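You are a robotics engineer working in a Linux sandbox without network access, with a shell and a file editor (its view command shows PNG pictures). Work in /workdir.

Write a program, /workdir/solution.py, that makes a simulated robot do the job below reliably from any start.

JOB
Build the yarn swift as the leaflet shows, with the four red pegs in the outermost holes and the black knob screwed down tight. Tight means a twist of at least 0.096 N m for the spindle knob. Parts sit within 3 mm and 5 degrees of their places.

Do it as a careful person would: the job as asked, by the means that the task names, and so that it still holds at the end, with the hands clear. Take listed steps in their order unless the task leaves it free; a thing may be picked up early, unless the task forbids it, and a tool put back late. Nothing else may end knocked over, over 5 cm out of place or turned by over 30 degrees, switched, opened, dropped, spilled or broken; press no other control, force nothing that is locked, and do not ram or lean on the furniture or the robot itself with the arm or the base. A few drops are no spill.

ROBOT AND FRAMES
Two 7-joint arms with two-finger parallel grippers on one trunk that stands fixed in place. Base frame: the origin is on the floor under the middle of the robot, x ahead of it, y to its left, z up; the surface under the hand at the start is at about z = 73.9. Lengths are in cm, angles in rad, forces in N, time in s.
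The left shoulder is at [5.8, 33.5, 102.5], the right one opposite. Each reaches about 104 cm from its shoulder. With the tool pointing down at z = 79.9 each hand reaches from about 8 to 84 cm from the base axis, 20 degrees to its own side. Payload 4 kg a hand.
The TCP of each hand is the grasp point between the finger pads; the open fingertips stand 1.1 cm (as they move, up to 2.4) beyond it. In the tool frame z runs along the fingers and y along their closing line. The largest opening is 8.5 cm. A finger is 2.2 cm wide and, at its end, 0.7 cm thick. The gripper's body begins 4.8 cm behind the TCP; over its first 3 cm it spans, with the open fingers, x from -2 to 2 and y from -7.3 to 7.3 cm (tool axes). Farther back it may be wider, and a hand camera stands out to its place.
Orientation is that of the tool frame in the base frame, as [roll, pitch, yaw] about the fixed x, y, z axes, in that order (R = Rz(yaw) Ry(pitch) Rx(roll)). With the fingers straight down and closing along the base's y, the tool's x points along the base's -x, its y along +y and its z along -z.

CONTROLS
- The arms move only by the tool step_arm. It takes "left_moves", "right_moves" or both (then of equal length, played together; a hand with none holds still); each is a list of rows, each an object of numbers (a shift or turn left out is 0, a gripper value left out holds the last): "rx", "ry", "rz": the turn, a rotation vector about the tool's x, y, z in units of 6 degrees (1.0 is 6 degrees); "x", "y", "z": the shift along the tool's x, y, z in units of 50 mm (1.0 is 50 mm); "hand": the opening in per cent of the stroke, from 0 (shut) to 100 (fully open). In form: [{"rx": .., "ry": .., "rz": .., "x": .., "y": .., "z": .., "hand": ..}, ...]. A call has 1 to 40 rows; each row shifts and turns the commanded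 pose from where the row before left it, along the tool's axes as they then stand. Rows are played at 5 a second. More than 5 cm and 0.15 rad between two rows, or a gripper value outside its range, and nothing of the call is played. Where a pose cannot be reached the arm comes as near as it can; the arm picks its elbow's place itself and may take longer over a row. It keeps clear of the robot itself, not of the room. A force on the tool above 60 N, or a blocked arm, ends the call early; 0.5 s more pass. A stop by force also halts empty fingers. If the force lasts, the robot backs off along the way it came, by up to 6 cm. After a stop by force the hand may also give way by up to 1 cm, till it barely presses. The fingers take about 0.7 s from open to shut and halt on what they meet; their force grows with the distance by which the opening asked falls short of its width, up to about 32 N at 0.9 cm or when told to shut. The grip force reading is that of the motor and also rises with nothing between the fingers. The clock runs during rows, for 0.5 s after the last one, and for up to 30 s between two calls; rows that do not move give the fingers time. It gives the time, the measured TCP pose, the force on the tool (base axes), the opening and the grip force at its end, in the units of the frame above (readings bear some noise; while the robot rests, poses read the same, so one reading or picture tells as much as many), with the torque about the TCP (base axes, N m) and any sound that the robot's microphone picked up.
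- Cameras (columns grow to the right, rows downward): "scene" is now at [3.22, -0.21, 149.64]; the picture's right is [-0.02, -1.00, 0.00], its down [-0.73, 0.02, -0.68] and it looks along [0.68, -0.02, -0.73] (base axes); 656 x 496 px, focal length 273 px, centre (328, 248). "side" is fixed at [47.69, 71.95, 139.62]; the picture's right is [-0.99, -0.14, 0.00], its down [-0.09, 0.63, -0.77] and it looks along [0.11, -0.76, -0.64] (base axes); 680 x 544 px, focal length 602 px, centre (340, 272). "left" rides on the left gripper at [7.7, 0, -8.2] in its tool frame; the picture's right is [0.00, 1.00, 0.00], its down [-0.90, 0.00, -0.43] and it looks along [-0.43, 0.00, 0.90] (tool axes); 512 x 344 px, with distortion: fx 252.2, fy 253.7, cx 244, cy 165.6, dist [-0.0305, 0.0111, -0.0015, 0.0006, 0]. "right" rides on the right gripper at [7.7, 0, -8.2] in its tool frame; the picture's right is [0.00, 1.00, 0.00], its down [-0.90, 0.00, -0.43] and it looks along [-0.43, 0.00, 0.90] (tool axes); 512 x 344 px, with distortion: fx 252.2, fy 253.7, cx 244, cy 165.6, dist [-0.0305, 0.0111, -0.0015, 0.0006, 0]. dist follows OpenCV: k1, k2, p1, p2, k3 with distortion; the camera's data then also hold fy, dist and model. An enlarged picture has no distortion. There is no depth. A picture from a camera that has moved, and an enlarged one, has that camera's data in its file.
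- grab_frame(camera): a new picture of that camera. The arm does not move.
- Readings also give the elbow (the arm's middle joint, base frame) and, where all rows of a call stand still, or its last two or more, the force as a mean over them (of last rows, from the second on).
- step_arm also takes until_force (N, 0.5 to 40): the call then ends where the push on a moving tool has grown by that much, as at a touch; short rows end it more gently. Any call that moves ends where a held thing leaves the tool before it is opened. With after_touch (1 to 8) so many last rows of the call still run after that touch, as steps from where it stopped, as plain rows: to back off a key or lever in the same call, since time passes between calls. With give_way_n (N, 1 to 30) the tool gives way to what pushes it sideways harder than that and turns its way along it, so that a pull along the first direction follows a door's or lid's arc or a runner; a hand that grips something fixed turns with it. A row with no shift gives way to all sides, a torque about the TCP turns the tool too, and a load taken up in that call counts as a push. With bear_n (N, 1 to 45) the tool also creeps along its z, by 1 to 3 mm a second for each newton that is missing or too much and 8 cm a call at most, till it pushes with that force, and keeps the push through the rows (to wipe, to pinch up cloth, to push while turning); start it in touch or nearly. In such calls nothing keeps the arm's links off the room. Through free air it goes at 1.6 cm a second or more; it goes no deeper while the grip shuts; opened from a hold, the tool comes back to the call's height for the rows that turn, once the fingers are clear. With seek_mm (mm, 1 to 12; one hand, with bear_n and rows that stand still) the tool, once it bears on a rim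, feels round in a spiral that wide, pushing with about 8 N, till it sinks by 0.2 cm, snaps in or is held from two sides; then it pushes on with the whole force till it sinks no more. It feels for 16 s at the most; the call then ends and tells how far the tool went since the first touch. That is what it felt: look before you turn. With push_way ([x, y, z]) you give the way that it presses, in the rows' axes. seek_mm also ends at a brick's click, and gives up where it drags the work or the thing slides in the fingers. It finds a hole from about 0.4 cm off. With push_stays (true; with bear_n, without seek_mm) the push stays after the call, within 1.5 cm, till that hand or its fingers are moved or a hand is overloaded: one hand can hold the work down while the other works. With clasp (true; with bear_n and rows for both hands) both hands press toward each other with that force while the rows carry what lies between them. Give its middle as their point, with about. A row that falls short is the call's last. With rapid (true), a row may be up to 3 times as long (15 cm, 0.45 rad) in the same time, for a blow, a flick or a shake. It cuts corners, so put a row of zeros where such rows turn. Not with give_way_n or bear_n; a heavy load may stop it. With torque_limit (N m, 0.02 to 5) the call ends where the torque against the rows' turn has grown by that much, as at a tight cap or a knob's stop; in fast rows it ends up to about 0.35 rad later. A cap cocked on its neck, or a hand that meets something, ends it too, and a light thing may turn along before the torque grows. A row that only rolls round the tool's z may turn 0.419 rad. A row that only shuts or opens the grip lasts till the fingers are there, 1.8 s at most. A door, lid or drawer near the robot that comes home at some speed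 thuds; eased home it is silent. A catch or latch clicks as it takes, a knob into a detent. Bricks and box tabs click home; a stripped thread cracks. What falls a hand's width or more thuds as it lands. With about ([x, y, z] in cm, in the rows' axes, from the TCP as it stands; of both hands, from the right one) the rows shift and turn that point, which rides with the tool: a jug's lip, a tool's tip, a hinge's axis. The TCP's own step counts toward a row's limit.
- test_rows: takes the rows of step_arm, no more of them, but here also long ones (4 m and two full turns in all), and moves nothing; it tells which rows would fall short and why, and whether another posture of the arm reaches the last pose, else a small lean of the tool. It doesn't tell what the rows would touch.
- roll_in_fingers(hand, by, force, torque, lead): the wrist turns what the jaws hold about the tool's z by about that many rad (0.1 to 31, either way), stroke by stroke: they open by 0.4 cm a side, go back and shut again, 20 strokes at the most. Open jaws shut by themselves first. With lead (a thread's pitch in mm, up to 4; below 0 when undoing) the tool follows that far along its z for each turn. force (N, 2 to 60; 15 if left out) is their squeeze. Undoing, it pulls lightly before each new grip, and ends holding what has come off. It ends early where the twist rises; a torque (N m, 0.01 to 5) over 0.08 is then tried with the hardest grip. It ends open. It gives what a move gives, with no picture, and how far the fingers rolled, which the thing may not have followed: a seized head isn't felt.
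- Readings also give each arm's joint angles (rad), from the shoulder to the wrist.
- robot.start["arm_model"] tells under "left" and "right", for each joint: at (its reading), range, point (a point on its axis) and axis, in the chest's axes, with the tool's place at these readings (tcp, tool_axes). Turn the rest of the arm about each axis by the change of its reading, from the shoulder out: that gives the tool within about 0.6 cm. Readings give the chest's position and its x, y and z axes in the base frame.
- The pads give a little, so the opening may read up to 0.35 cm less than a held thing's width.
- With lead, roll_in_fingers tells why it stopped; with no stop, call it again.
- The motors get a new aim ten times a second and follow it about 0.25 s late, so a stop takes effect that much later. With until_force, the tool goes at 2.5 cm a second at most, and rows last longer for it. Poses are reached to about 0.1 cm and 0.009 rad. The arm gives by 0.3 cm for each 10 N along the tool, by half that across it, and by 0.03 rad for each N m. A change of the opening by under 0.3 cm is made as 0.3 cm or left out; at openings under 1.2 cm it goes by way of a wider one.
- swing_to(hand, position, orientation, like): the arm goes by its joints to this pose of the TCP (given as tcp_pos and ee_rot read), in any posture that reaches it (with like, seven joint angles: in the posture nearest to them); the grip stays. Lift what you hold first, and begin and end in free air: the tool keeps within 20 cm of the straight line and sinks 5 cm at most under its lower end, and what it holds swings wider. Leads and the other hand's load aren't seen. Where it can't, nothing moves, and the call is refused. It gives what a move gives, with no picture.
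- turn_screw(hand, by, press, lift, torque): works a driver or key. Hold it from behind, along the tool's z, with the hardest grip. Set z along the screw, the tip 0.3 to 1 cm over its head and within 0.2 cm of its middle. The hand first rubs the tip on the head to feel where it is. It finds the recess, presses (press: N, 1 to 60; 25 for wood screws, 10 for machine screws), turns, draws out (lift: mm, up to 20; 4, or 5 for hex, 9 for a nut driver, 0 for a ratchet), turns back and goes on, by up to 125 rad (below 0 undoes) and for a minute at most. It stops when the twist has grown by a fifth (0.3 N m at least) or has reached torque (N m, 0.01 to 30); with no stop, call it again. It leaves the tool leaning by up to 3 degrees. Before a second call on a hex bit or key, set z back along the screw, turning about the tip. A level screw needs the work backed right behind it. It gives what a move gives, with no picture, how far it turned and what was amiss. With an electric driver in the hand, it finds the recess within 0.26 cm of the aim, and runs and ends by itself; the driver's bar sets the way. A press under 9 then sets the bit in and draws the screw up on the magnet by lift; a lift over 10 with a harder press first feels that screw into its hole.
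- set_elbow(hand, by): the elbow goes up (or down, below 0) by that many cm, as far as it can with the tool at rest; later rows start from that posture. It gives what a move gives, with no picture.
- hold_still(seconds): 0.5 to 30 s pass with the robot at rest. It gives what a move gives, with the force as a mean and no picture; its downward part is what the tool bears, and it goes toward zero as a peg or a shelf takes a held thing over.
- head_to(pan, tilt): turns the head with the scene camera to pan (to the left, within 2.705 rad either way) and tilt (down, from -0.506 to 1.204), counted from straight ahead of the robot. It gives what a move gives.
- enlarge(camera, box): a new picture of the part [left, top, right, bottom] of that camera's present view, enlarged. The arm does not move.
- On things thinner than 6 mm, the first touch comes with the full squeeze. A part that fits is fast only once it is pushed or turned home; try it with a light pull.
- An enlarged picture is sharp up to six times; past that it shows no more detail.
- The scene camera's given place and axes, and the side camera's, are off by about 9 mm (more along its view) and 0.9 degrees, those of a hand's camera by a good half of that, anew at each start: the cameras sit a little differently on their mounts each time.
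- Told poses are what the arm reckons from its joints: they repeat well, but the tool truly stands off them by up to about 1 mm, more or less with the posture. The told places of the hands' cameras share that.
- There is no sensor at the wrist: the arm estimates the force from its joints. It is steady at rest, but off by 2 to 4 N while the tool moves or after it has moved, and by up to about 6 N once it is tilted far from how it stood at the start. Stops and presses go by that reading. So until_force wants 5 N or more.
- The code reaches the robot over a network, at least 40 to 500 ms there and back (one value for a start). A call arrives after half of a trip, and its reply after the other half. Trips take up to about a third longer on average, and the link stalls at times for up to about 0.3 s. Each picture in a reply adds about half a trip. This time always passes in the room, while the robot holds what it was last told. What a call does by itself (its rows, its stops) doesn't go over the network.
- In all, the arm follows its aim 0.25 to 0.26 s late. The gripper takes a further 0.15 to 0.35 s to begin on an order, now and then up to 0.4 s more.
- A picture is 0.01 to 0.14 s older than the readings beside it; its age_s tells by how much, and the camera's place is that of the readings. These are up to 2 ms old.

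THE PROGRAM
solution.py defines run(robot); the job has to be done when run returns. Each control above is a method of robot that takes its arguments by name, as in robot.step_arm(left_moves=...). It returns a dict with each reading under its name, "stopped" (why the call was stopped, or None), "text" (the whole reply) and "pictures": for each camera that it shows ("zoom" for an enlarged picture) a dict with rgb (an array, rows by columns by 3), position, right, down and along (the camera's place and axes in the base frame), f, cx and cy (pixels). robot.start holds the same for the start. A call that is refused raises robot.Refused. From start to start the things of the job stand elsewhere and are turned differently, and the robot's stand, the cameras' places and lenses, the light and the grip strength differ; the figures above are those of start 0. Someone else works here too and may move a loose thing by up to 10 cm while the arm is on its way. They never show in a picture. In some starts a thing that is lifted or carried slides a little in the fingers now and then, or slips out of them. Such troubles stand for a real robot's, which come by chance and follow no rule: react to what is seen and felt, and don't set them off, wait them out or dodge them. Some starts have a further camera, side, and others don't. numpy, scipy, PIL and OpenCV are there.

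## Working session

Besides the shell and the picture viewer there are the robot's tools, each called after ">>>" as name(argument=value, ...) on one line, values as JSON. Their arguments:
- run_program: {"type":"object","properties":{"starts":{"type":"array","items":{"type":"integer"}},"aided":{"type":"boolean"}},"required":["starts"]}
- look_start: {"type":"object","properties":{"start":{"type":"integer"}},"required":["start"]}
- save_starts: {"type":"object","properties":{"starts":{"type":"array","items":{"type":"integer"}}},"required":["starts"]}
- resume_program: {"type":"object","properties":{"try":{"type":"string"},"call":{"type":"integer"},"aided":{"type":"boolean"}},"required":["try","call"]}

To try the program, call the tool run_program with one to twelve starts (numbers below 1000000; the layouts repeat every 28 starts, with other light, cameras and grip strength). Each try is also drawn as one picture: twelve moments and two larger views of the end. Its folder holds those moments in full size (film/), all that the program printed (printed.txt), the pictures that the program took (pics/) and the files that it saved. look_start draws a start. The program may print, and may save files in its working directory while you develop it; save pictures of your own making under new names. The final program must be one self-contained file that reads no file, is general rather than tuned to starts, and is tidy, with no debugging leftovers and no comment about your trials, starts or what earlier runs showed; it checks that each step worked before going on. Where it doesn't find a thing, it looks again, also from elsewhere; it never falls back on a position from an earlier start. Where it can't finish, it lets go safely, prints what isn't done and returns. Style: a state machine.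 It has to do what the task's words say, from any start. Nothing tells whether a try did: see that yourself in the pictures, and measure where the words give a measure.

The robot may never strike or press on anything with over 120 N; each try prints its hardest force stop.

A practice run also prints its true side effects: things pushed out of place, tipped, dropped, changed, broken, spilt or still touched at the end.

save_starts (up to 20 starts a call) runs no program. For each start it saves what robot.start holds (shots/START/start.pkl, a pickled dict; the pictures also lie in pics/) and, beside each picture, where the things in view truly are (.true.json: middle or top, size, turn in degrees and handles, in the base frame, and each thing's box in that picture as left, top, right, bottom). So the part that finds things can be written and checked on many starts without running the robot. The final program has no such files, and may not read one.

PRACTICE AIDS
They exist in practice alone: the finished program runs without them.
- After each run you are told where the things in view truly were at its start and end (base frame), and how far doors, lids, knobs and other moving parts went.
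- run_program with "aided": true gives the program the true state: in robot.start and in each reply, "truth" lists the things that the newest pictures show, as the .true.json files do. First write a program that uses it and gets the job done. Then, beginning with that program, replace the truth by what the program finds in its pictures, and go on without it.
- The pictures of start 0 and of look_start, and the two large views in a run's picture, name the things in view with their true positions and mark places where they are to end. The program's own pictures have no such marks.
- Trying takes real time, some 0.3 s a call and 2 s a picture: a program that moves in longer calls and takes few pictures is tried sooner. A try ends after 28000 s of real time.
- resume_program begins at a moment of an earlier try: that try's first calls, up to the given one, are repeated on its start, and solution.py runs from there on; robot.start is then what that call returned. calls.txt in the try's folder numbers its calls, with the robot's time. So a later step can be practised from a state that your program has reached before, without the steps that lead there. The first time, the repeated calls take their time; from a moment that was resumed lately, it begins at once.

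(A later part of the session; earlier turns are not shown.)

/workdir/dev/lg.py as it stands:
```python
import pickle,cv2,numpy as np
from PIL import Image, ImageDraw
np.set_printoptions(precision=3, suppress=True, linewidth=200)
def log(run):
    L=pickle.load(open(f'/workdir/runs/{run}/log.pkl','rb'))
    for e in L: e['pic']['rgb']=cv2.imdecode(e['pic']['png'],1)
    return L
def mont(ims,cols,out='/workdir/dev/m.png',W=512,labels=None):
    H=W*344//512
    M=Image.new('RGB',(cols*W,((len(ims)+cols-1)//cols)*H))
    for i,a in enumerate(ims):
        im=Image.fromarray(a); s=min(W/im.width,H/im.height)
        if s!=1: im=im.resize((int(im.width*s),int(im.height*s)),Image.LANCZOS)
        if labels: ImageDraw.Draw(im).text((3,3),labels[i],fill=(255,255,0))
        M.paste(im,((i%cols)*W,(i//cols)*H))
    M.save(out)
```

>>> run_program(starts=[0,3,8,14], aided=true)

```text
start 0: the program ran to its end; ended at 175 s after 136 calls; force stops 0; side effects: none; picture: runs/013_start0/film.png
truly, at the start (base frame, cm): swift foot middle [67.4, -1.4, 78.0], turned -96.0 degrees; bearing collar middle [60.8, -29.8, 75.3], turned -61.0 degrees; pale swift arm middle [50.0, 12.5, 75.4], turned 82.0 degrees; dark swift arm middle [53.6, -18.7, 75.4], turned -96.0 degrees; red swift peg middle [68.8, 33.0, 79.0], turned -96.0 degrees; red swift peg middle [74.5, 32.5, 79.0], turned -96.0 degrees; red swift peg middle [68.2, 27.3, 79.0], turned -96.0 degrees; red swift peg middle [73.9, 26.8, 79.0], turned -96.0 degrees; spindle knob middle [58.3, -34.7, 75.9], turned -104.0 degrees; green project tray middle [61.4, -0.8, 74.9], turned -96.0 degrees
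truly, at the end (base frame, cm): swift foot middle [67.4, -1.4, 78.0], turned -96.0 degrees; bearing collar middle [65.7, -25.1, 75.3], turned -67.0 degrees; pale swift arm middle [50.0, 12.5, 75.4], turned 82.0 degrees; dark swift arm middle [53.6, -18.7, 75.4], turned -96.0 degrees; red swift peg middle [71.7, 17.9, 78.8], turned -95.0 degrees; red swift peg middle [74.5, 32.5, 79.0], turned -96.0 degrees; red swift peg middle [62.9, 17.5, 78.8], turned -95.0 degrees; red swift peg middle [61.0, 22.0, 75.4], turned -70.0 degrees; spindle knob middle [63.6, -22.3, 75.9], turned -129.0 degrees
: [68.2, 27.3, 79.0], 'size': [1.8, 1.8, 8.6], 'yaw': -96.0, 'tilt': 0, 'foot_top_z': [74.7, 83.3]}, {'name': 'red swift peg', 'centre': [73.9, 26.8, 79.0], 'size': [1.8, 1.8, 8.6], 'yaw': -96.0, 'tilt': 0, 'foot_top_z': [74.7, 83.3]}, {'name': 'spindle knob', 'centre': [58.3, -34.7, 75.9], 'size': [3.2, 3.2, 2.9], 'yaw': -104.0, 'tilt': 0, 'foot_top_z': [74.5, 77.4]}], 'pictures': {}}
{'stopped': None, 'text': 'every row is in reach', 'every row is in reach': '', 'truth': [{'name': 'swift foot', 'centre': [67.4, -1.4, 78.0], 'size': [14.3, 14.3, 7.0], 'yaw': -96.0, 'tilt': 0, 'foot_top_z': [74.5, 81.5]}, {'name': 'bearing collar', 'centre': [60.8, -29.8, 75.3], 'size': [3.2, 3.1, 1.5], 'yaw': -61.0, 'tilt': 0, 'foot_top_z': [74.5, 76.0]}, {'name': 'pale swift arm', 'centre': [50.0, 12.5, 75.4], 'size': [42.1, 3.1, 1.7], 'yaw': 82.0, 'tilt': 0, 'foot_top_z': [74.5, 76.2]}, {'name': 'dark swift arm', 'centre': [53.6, -18.7, 75.4], 'size': [42.1, 3.1, 1.7], 'yaw': -96.0, 'tilt': 0, 'foot_top_z': [74.5, 76.2]}, {'name': 'red swift peg', 'centre': [68.8, 33.0, 79.0], 'size': [1.8, 1.8, 8.6], 'yaw': -96.0, 'tilt': 0, 'foot_top_z': [74.7, 83.3]}, {'name': 'red swift peg', 'centre': [74.5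, 32.5, 79.0], 'size': [1.8, 1.8, 8.6], 'yaw': -96.0, 'tilt': 0, 'foot_top_z': [74.7, 83.3]}, {'name': 'red swift peg', 'centre': [68.2, 27.3, 79.0], 'size': [1.8, 1.8, 8.6], 'yaw': -96.0, 'tilt': 0, 'foot_top_z': [74.7, 83.3]}, {'name': 'red swift peg', 'centre': [73.9, 26.8, 79.0], 'size': [1.8, 1.8, 8.6], 'yaw': -96.0, 'tilt': 0, 'foot_top_z': [74.7, 83.3]}, {'name': 'spindle knob', 'centre': [58.3, -34.7, 75.9], 'size': [3.2, 3.2, 2.9], 'yaw': -104.0, 'tilt': 0, 'foot_top_z': [74.5, 77.4]}], 'pictures': {}}
246.6 (346, 512, 3)
MOVED dropped knob spindle knob [58.3, -34.7, 83.9] [63.8, -22.4, 75.9] -104.0 -126.0
dropped knob 8 [-0.15 -7.29  1.4 ] 73 -126.0
MOVED dropped collar bearing collar [60.8, -29.8, 83.3] [65.7, -25.1, 75.3] -61.0 -67.0
dropped collar 8 [-3.8  -5.38  0.8 ] 0 -67.0
dropped peg 2 [ 9.1  21.52  4.5 ] 0 -96.0
dropped peg 2 [14.8  21.02  4.5 ] 0 -96.0
dropped peg 2 [3.2  6.02 4.3 ] 1 -95.0
dropped peg 2 [14.2  15.22  4.5 ] 0 -96.0
dropped peg 7 [-1.04  5.79  4.3 ] 1 -95.0
dropped peg 7 [ 1.66 20.39  4.5 ] 0 -96.0
dropped peg 7 [-9.94  5.39  4.3 ] 0 -95.0
dropped peg 7 [ 1.06 14.59  4.5 ] 0 -96.0
dropped peg 4 [11.95 -3.62  4.3 ] 0 -95.0
dropped peg 4 [14.75 10.98  4.5 ] 0 -96.0
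dropped peg 4 [ 3.15 -4.02  4.3 ] 0 -95.0
dropped peg 4 [1.25 0.48 0.9 ] 90 -70.0

start 3: the program ran to its end; ended at 171 s after 136 calls; force stops 1, the hardest at 88 N; side effects: none; picture: runs/013_start3/film.png
truly, at the start (base frame, cm): swift foot middle [62.7, -1.1, 78.6], turned -101.0 degrees; bearing collar middle [52.6, -25.6, 75.8], turned 77.0 degrees; pale swift arm middle [48.5, 20.9, 75.9], turned -101.0 degrees; dark swift arm middle [47.4, -17.5, 75.9], turned -101.0 degrees; red swift peg middle [67.2, 33.6, 79.6], turned -101.0 degrees; red swift peg middle [72.9, 32.5, 79.6], turned -101.0 degrees; red swift peg middle [66.1, 27.9, 79.6], turned -101.0 degrees; red swift peg middle [71.8, 26.8, 79.6], turned -101.0 degrees; spindle knob middle [61.8, -27.4, 76.5], turned 126.0 degrees; green project tray middle [56.8, 0.0, 75.5], turned -101.0 degrees
truly, at the end (base frame, cm): swift foot middle [62.8, -1.1, 78.6], turned -101.0 degrees; bearing collar middle [52.8, -25.6, 75.8], turned 77.0 degrees; pale swift arm middle [48.5, 20.9, 75.9], turned -101.0 degrees; dark swift arm middle [47.6, -17.5, 75.9], turned -101.0 degrees; red swift peg middle [68.7, 19.1, 79.4], turned -101.0 degrees; red swift peg middle [72.9, 32.6, 79.6], turned -101.0 degrees; red swift peg middle [59.5, 17.5, 79.4], turned -101.0 degrees; red swift peg middle [60.3, 28.3, 75.9], turned -144.0 degrees; spindle knob middle [62.1, -27.4, 76.5], turned 126.0 degrees
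1.8, 8.7], 'yaw': -101.0, 'tilt': 0, 'foot_top_z': [75.2, 83.9]}, {'name': 'spindle knob', 'centre': [61.8, -27.4, 76.5], 'size': [3.2, 3.2, 2.9], 'yaw': 126.0, 'tilt': 0, 'foot_top_z': [75.0, 77.9]}], 'pictures': {}}
{'stopped': None, 'text': 'every row is in reach', 'every row is in reach': '', 'truth': [{'name': 'swift foot', 'centre': [62.7, -1.1, 78.6], 'size': [14.6, 14.6, 7.1], 'yaw': -101.0, 'tilt': 0, 'foot_top_z': [75.0, 82.2]}, {'name': 'bearing collar', 'centre': [52.6, -25.6, 75.8], 'size': [3.3, 3.1, 1.6], 'yaw': 77.0, 'tilt': 0, 'foot_top_z': [75.0, 76.6]}, {'name': 'pale swift arm', 'centre': [48.5, 20.9, 75.9], 'size': [42.7, 3.1, 1.7], 'yaw': -101.0, 'tilt': 0, 'foot_top_z': [75.0, 76.8]}, {'name': 'dark swift arm', 'centre': [47.4, -17.5, 75.9], 'size': [42.7, 3.1, 1.7], 'yaw': -101.0, 'tilt': 0, 'foot_top_z': [75.0, 76.8]}, {'name': 'red swift peg', 'centre': [67.2, 33.6, 79.6], 'size': [1.8, 1.8, 8.7], 'yaw': -101.0, 'tilt': 0, 'foot_top_z': [75.2, 83.9]}, {'name': 'red swift peg', 'centre': [72.9, 32.5, 79.6], 'size': [1.8, 1.8, 8.7], 'yaw': -101.0, 'tilt': 0, 'foot_top_z': [75.2, 83.9]}, {'name': 'red swift peg', 'centre': [66.1, 27.9, 79.6], 'size': [1.8, 1.8, 8.7], 'yaw': -101.0, 'tilt': 0, 'foot_top_z': [75.2, 83.9]}, {'name': 'red swift peg', 'centre': [71.8, 26.8, 79.6], 'size': [1.8, 1.8, 8.7], 'yaw': -101.0, 'tilt': 0, 'foot_top_z': [75.2, 83.9]}, {'name': 'spindle knob', 'centre': [61.8, -27.4, 76.5], 'size': [3.2, 3.2, 2.9], 'yaw': 126.0, 'tilt': 0, 'foot_top_z': [75.0, 77.9]}], 'pictures': {}}
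246.6 (346, 512, 3)
go [ 61.8 -27.4  78.7] stopped in row 6 (right hand): the force on the tool passed its limit at 88 N (the readings are from after the stop); the commanded pose is now the measured one 68.5
go [ 54.19 -41.47  86.7 ] stopped in row 4 (right hand): the held thing left the tool; the commanded pose is now the measured one 71.4
dropped knob 8 [  3.93 -12.94   1.5 ] 0 127.0
dropped collar 8 [-10.39  -6.07   0.8 ] 0 77.0
dropped peg 2 [11.04 21.2   4.6 ] 0 -101.0
dropped peg 2 [16.84 20.2   4.6 ] 0 -101.0
dropped peg 2 [3.34 5.1  4.4 ] 0 -101.0
dropped peg 2 [15.74 14.4   4.6 ] 0 -101.0
dropped peg 7 [-0.7   7.22  4.4 ] 1 -101.0
dropped peg 7 [ 3.7  20.72  4.6 ] 0 -101.0
dropped peg 7 [-9.8   5.62  4.4 ] 0 -101.0
dropped peg 7 [ 2.6  14.92  4.6 ] 0 -101.0
dropped peg 4 [11.62 -3.3   4.4 ] 0 -101.0
dropped peg 4 [15.82 10.2   4.6 ] 0 -101.0
dropped peg 4 [ 2.42 -4.9   4.4 ] 0 -101.0
dropped peg 4 [3.22 5.9  0.9 ] 90 -144.0

start 8: the program ran to its end; ended at 176 s after 142 calls; force stops 0; side effects: none; picture: runs/013_start8/film.png
truly, at the start (base frame, cm): swift foot middle [61.1, -3.0, 78.4], turned -90.0 degrees; bearing collar middle [64.6, -30.4, 75.7], turned 114.0 degrees; pale swift arm middle [43.6, 15.1, 75.8], turned -90.0 degrees; dark swift arm middle [49.2, -21.0, 75.8], turned -90.0 degrees; red swift peg middle [59.0, 30.3, 79.4], turned -90.0 degrees; red swift peg middle [64.5, 30.3, 79.4], turned -90.0 degrees; red swift peg middle [58.9, 24.8, 79.4], turned -90.0 degrees; red swift peg middle [64.5, 24.7, 79.4], turned -90.0 degrees; spindle knob middle [60.3, -35.8, 76.4], turned 81.0 degrees; green project tray middle [55.1, -3.0, 75.4], turned -90.0 degrees
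truly, at the end (base frame, cm): swift foot middle [61.0, -3.1, 78.4], turned -90.0 degrees; bearing collar middle [65.2, -28.4, 75.7], turned 99.0 degrees; pale swift arm middle [43.5, 15.0, 75.8], turned -90.0 degrees; dark swift arm middle [49.2, -21.2, 75.8], turned -90.0 degrees; red swift peg middle [46.2, 6.7, 75.9], turned -171.0 degrees; red swift peg middle [51.6, 23.5, 75.9], turned -90.0 degrees; red swift peg middle [67.0, 8.6, 75.9], turned -28.0 degrees; red swift peg middle [64.4, 24.6, 79.4], turned -90.0 degrees; spindle knob middle [60.1, -35.6, 76.5], turned 165.0 degrees
4], 'size': [1.8, 1.8, 8.3], 'yaw': -90.0, 'tilt': 0, 'foot_top_z': [75.2, 83.5]}, {'name': 'red swift peg', 'centre': [64.5, 24.7, 79.4], 'size': [1.8, 1.8, 8.3], 'yaw': -90.0, 'tilt': 0, 'foot_top_z': [75.2, 83.5]}, {'name': 'spindle knob', 'centre': [60.3, -35.8, 76.4], 'size': [3.1, 3.1, 2.8], 'yaw': 81.0, 'tilt': 0, 'foot_top_z': [75.0, 77.8]}], 'pictures': {}}
{'stopped': None, 'text': 'every row is in reach', 'every row is in reach': '', 'truth': [{'name': 'swift foot', 'centre': [61.1, -3.0, 78.4], 'size': [13.9, 13.9, 6.8], 'yaw': -90.0, 'tilt': 0, 'foot_top_z': [75.0, 81.8]}, {'name': 'bearing collar', 'centre': [64.6, -30.4, 75.7], 'size': [3.2, 3.0, 1.5], 'yaw': 114.0, 'tilt': 0, 'foot_top_z': [75.0, 76.5]}, {'name': 'pale swift arm', 'centre': [43.6, 15.1, 75.8], 'size': [40.8, 3.0, 1.7], 'yaw': -90.0, 'tilt': 0, 'foot_top_z': [75.0, 76.7]}, {'name': 'dark swift arm', 'centre': [49.2, -21.0, 75.8], 'size': [40.8, 3.0, 1.7], 'yaw': -90.0, 'tilt': 0, 'foot_top_z': [75.0, 76.7]}, {'name': 'red swift peg', 'centre': [59.0, 30.3, 79.4], 'size': [1.8, 1.8, 8.3], 'yaw': -90.0, 'tilt': 0, 'foot_top_z': [75.2, 83.5]}, {'name': 'red swift peg', 'centre': [64.5, 30.3, 79.4], 'size':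 [1.8, 1.8, 8.3], 'yaw': -90.0, 'tilt': 0, 'foot_top_z': [75.2, 83.5]}, {'name': 'red swift peg', 'centre': [58.9, 24.8, 79.4], 'size': [1.8, 1.8, 8.3], 'yaw': -90.0, 'tilt': 0, 'foot_top_z': [75.2, 83.5]}, {'name': 'red swift peg', 'centre': [64.5, 24.7, 79.4], 'size': [1.8, 1.8, 8.3], 'yaw': -90.0, 'tilt': 0, 'foot_top_z': [75.2, 83.5]}, {'name': 'spindle knob', 'centre': [60.3, -35.8, 76.4], 'size': [3.1, 3.1, 2.8], 'yaw': 81.0, 'tilt': 0, 'foot_top_z': [75.0, 77.8]}], 'pictures': {}}
246.6 (346, 512, 3)
go [ 60.3 -35.8  86.7] stopped in row 3 (right hand): the held thing left the tool; the commanded pose is now the measured one 71.8
dropped knob 8 [  1.  -18.6   1.5] 90 165.0
MOVED dropped collar bearing collar [64.7, -30.9, 83.6] [65.3, -28.4, 75.7] 112.0 99.0
dropped collar 8 [ 0.2 -7.4  0.7] 0 99.0
dropped peg 2 [3.8 1.5 0.9] 90 -155.0
dropped peg 2 [12.4 21.2  4.4] 0 -90.0
dropped peg 2 [ 6.8 15.7  4.4] 0 -89.0
dropped peg 2 [12.4 15.6  4.4] 0 -90.0
dropped peg 7 [-18.9  -4.3   0.9] 90 -171.0
dropped peg 7 [-0.6 19.2  4.4] 0 -90.0
dropped peg 7 [ 1.9 -2.4  0.9] 90 -28.0
dropped peg 7 [-0.7 13.6  4.4] 0 -90.0
dropped peg 4 [ -4.9 -12.3   0.9] 90 -171.0
dropped peg 4 [0.5 4.5 0.9] 90 -90.0
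dropped peg 4 [ 15.9 -10.4   0.9] 90 -28.0
dropped peg 4 [13.3  5.6  4.4] 0 -90.0

start 14: the program crashed; ended at 84 s after 72 calls; force stops 0; side effects: wj collar is still touched; picture: runs/013_start14/film.png
truly, at the start (base frame, cm): swift foot middle [64.4, 6.3, 78.4], turned -87.0 degrees; bearing collar middle [65.2, -16.9, 75.7], turned 122.0 degrees; pale swift arm middle [45.4, 24.0, 75.8], turned -87.0 degrees; dark swift arm middle [53.5, -13.1, 75.8], turned -87.0 degrees; red swift peg middle [60.3, 40.7, 79.4], turned -87.0 degrees; red swift peg middle [66.1, 41.1, 79.4], turned -87.0 degrees; red swift peg middle [60.6, 35.0, 79.4], turned -87.0 degrees; red swift peg middle [66.4, 35.3, 79.4], turned -87.0 degrees; spindle knob middle [68.9, -27.8, 76.3], turned 14.0 degrees; green project tray middle [58.4, 6.0, 75.3], turned -87.0 degrees
truly, at the end (base frame, cm): swift foot middle [64.4, 6.3, 78.4], turned -87.0 degrees; bearing collar middle [65.2, -16.9, 83.7], turned 123.0 degrees; pale swift arm middle [45.4, 24.0, 75.8], turned -87.0 degrees; dark swift arm middle [53.5, -13.1, 75.8], turned -87.0 degrees; red swift peg middle [60.3, 40.7, 79.4], turned -87.0 degrees; red swift peg middle [66.1, 41.1, 79.4], turned -87.0 degrees; red swift peg middle [60.6, 35.0, 79.4], turned -87.0 degrees; red swift peg middle [66.4, 35.3, 79.4], turned -87.0 degrees; spindle knob middle [65.8, -11.9, 76.4], turned 1.0 degrees; green project tray middle [58.4, 6.0, 75.3], turned -87.0 degrees; swift leaflet middle [100.2, 2.8, 87.6], turned -90.0 degrees
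g', 'centre': [60.6, 35.0, 79.4], 'size': [1.8, 1.8, 8.7], 'yaw': -87.0, 'tilt': 0, 'foot_top_z': [75.1, 83.7]}, {'name': 'red swift peg', 'centre': [66.4, 35.3, 79.4], 'size': [1.8, 1.8, 8.7], 'yaw': -87.0, 'tilt': 0, 'foot_top_z': [75.1, 83.7]}, {'name': 'spindle knob', 'centre': [68.9, -27.8, 76.3], 'size': [3.2, 3.2, 2.9], 'yaw': 14.0, 'tilt': 0, 'foot_top_z': [74.9, 77.8]}], 'pictures': {}}
{'stopped': None, 'text': 'every row is in reach', 'every row is in reach': '', 'truth': [{'name': 'swift foot', 'centre': [64.4, 6.3, 78.4], 'size': [14.4, 14.4, 7.1], 'yaw': -87.0, 'tilt': 0, 'foot_top_z': [74.9, 82.0]}, {'name': 'bearing collar', 'centre': [65.2, -16.9, 75.7], 'size': [3.3, 3.1, 1.5], 'yaw': 122.0, 'tilt': 0, 'foot_top_z': [74.9, 76.4]}, {'name': 'pale swift arm', 'centre': [45.4, 24.0, 75.8], 'size': [42.3, 3.1, 1.7], 'yaw': -87.0, 'tilt': 0, 'foot_top_z': [74.9, 76.6]}, {'name': 'dark swift arm', 'centre': [53.5, -13.1, 75.8], 'size': [42.3, 3.1, 1.7], 'yaw': -87.0, 'tilt': 0, 'foot_top_z': [74.9, 76.6]}, {'name': 'red swift peg', 'centre': [60.3, 40.7, 79.4], 'size': [1.8, 1.8, 8.7], 'yaw': -87.0, 'tilt': 0, 'foot_top_z': [75.1, 83.7]}, {'name': 'red swift peg', 'centre': [66.1, 41.1, 79.4], 'size': [1.8, 1.8, 8.7], 'yaw': -87.0, 'tilt': 0, 'foot_top_z': [75.1, 83.7]}, {'name': 'red swift peg', 'centre': [60.6, 35.0, 79.4], 'size': [1.8, 1.8, 8.7], 'yaw': -87.0, 'tilt': 0, 'foot_top_z': [75.1, 83.7]}, {'name': 'red swift peg', 'centre': [66.4, 35.3, 79.4], 'size': [1.8, 1.8, 8.7], 'yaw': -87.0, 'tilt': 0, 'foot_top_z': [75.1, 83.7]}, {'name': 'spindle knob', 'centre': [68.9, -27.8, 76.3], 'size': [3.2, 3.2, 2.9], 'yaw': 14.0, 'tilt': 0, 'foot_top_z': [74.9, 77.8]}], 'pictures': {}}
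246.6 (346, 512, 3)
MOVED dropped knob spindle knob [68.9, -27.9, 84.4] [65.8, -12.0, 76.4] 14.0 3.0
dropped knob 8 [ 2.66 -4.21  1.5 ] 90 3.0
Traceback (most recent call last):
  File "solution.py", line 210, in run
    c = np.array(get('collar')['centre']); drop(R, 'collar', c, 2.55, 4.4, psi(R, c) + np.pi, free(10, -18), 8)
                                           ~~~~^^^^^^^^^^^^^^^^^^^^^^^^^^^^^^^^^^^^^^^^^^^^^^^^^^^^^^^^^^^^^^^^
  File "solution.py", line 195, in drop
    rows[-6]['hand'] = 50.0
    ~~~~^^^^
IndexError: list index out of range
```

```bash
cd /workdir; grep -n "" runs/013_start3/calls.txt | sed -n 40,70p | cut -c1-260; head -c 900 runs/013_start3/printed.txt; python3 - <<'E'
import sys; sys.path.insert(0,'/workdir/dev')
from lg import *
ims=[];lb=[]
for r in ('013_start3','013_start8','013_start0'):
    L=log(r)
    for e in L:
        if e['tag'] in('held knob','dropped knob'): ims.append(e['pic']['rgb']); lb.append(r+e['tag']); print(r,e['tag'],e['p'],e['w'],[t['centre'] for t in e['truth'] if 'knob' in t['name']])
mont(ims,4,W=480,labels=lb)
E
```

```text
40:40 47.2 s grab_frame
41:41 47.4 s enlarge
42:42 49.7 s step_arm
43:43 51.9 s step_arm
44:44 52.0 s grab_frame
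45:45 52.2 s enlarge
46:46 54.4 s step_arm
47:47 57.2 s step_arm
48:48 58.5 s step_arm
49:49 58.6 s grab_frame
50:50 58.9 s enlarge
51:51 60.5 s step_arm
52:52 61.3 s step_arm
53:53 61.5 s grab_frame
54:54 61.6 s enlarge
55:55 62.5 s step_arm
56:56 66.3 s step_arm
57:57 68.5 s step_arm
58:58 69.9 s step_arm
59:59 71.4 s step_arm
60:60 71.5 s grab_frame
61:61 71.7 s enlarge
62:62 76.4 s step_arm
63:63 79.0 s hold_still
64:64 80.2 s step_arm
65:65 80.4 s grab_frame
66:66 80.6 s enlarge
67:67 82.4 s step_arm
68:68 85.0 s step_arm
69:69 86.4 s step_arm
70:70 88.4 s step_arm
{'stopped': None, 'text': 'every row is in reach', 'every row is in reach': '', 'truth': [{'name': 'swift foot', 'centre': [62.7, -1.1, 78.6], 'size': [14.6, 14.6, 7.1], 'yaw': -101.0, 'tilt': 0, 'foot_top_z': [75.0, 82.2]}, {'name': 'bearing collar', 'centre': [52.6, -25.6, 75.8], 'size': [3.3, 3.1, 1.6], 'yaw': 77.0, 'tilt': 0, 'foot_top_z': [75.0, 76.6]}, {'name': 'pale swift arm', 'centre': [48.5, 20.9, 75.9], 'size': [42.7, 3.1, 1.7], 'yaw': -101.0, 'tilt': 0, 'foot_top_z': [75.0, 76.8]}, {'name': 'dark swift arm', 'centre': [47.4, -17.5, 75.9], 'size': [42.7, 3.1, 1.7], 'yaw': -101.0, 'tilt': 0, 'foot_top_z': [75.0, 76.8]}, {'name': 'red swift peg', 'centre': [67.2, 33.6, 79.6], 'size': [1.8, 1.8, 8.7], 'yaw': -101.0, 'tilt': 0, 'foot_top_z': [75.2, 83.9]}, {'name': 'red swift peg', 'centre': [72.9, 32.5, 79.6], 'size': [1.8, 1.8, 8.7], 'yaw': -101.0, 'tilt': 0, 'foot_top_z': [75.2013_start3 held knob [ 55.19 -42.9   85.49] 0.0 [[62.0, -27.4, 76.5]]
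013_start3 held knob [ 55.19 -42.9   85.49] 0.0 [[62.0, -27.4, 76.5]]
013_start3 dropped knob [ 71.6  -19.94  92.68] 4.28 [[62.0, -27.4, 76.5]]
013_start3 dropped knob [ 71.6  -19.94  92.68] 4.28 [[62.0, -27.4, 76.5]]
013_start8 held knob [ 60.63 -36.83  86.17] 0.0 [[60.1, -35.6, 76.5]]
013_start8 held knob [ 60.63 -36.83  86.17] 0.0 [[60.1, -35.6, 76.5]]
013_start8 dropped knob [ 60.47 -16.94  91.07] 4.22 [[60.1, -35.6, 76.5]]
013_start8 dropped knob [ 60.47 -16.94  91.07] 4.22 [[60.1, -35.6, 76.5]]
013_start0 held knob [ 58.29 -34.74  86.16] 3.07 [[58.3, -34.7, 83.9]]
013_start0 held knob [ 58.29 -34.74  86.16] 3.07 [[58.3, -34.7, 83.9]]
013_start0 dropped knob [ 64.01 -15.2   90.49] 4.19 [[63.8, -22.4, 75.9]]
013_start0 dropped knob [ 64.01 -15.2   90.49] 4.19 [[63.8, -22.4, 75.9]]
```

View /workdir/dev/m.png

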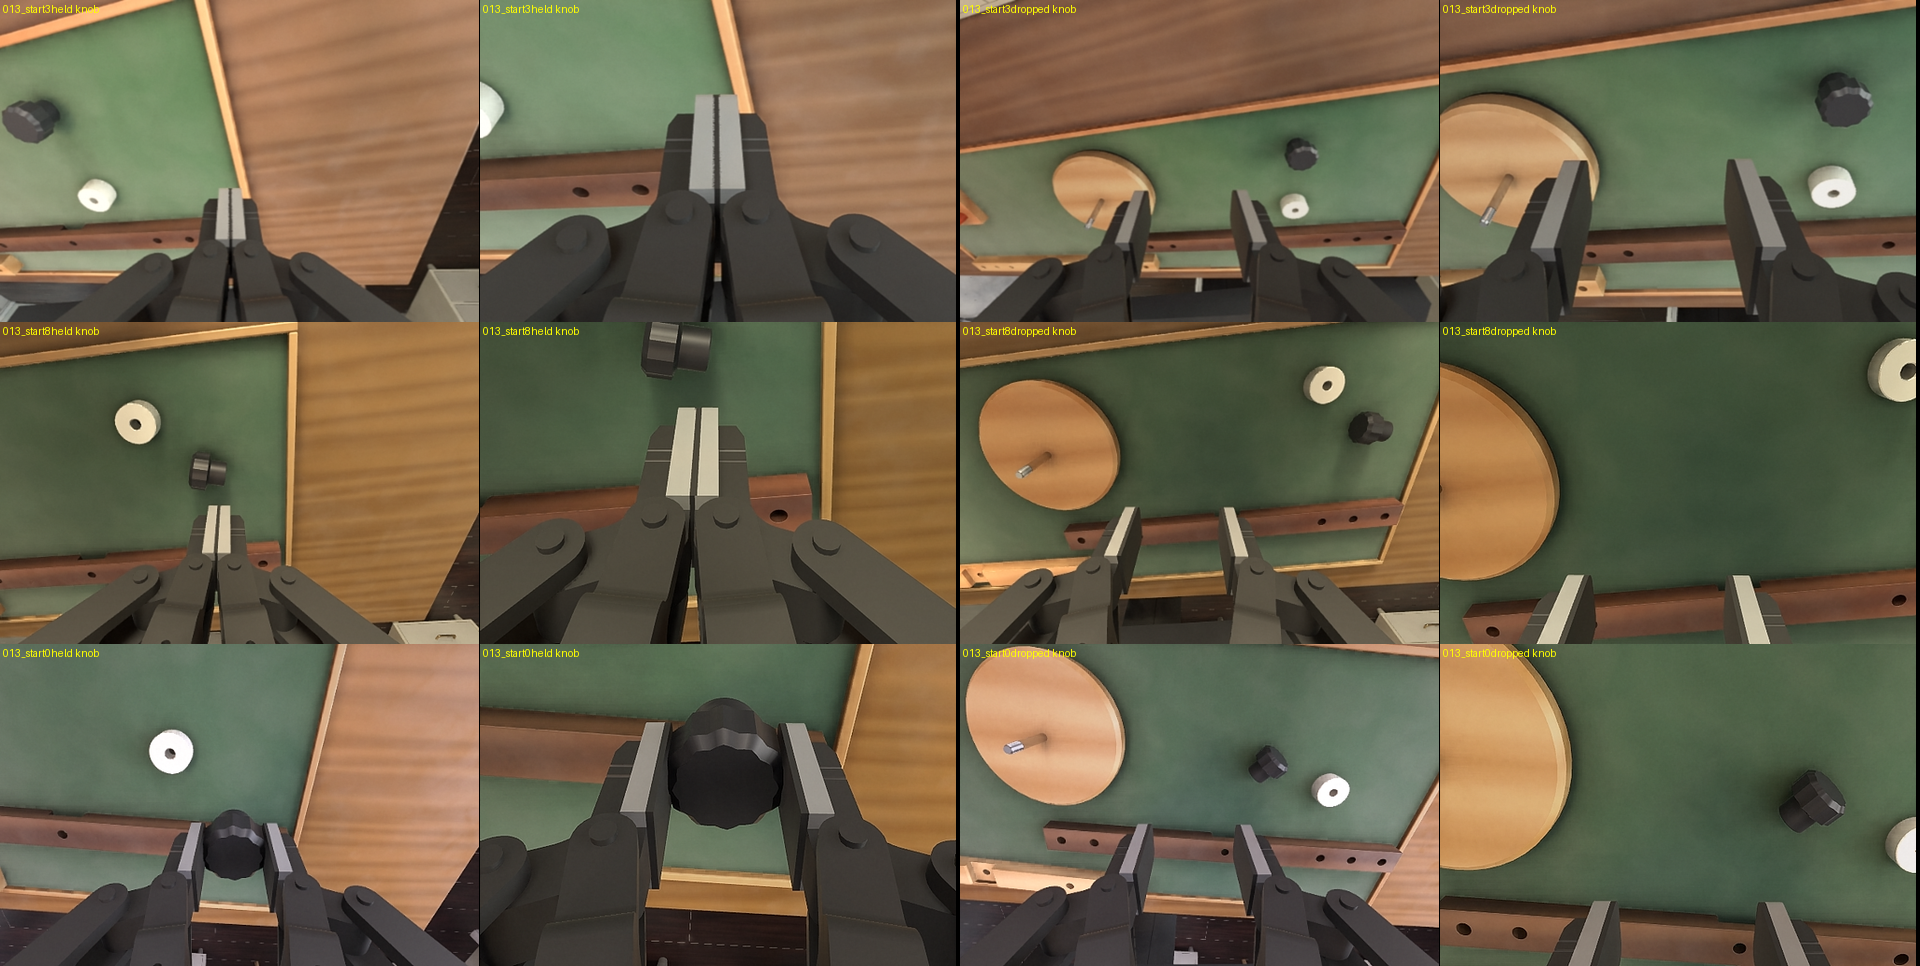

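```bash
cd /workdir; python3 - <<'E'
import sys; sys.path.insert(0,'/workdir/dev')
from lg import *
ims=[];lb=[]
for r in ('013_start0','013_start8'):
    L=log(r)
    for e in L:
        if (e['tag'].startswith('side') or e['tag']=='lying peg') and e['cam']=='zoom': ims.append((255*(e['pic']['rgb']/255)**.7).astype('uint8')); lb.append(r+e['tag'])
mont(ims[:16],4,W=490,labels=lb[:16])
E
grep -o "^.\{0,400\}" runs/013_start0/printed.txt | head -1
```

```text
{'stopped': None, 'text': 'every row is in reach', 'every row is in reach': '', 'truth': [{'name': 'swift foot', 'centre': [67.4, -1.4, 78.0], 'size': [14.3, 14.3, 7.0], 'yaw': -96.0, 'tilt': 0, 'foot_top_z': [74.5, 81.5]}, {'name': 'bearing collar', 'centre': [60.8, -29.8, 75.3], 'size': [3.2, 3.1, 1.5], 'yaw': -61.0, 'tilt': 0, 'foot_top_z': [74.5, 76.0]}, {'name': 'pale swift arm', 'centre': [5
```

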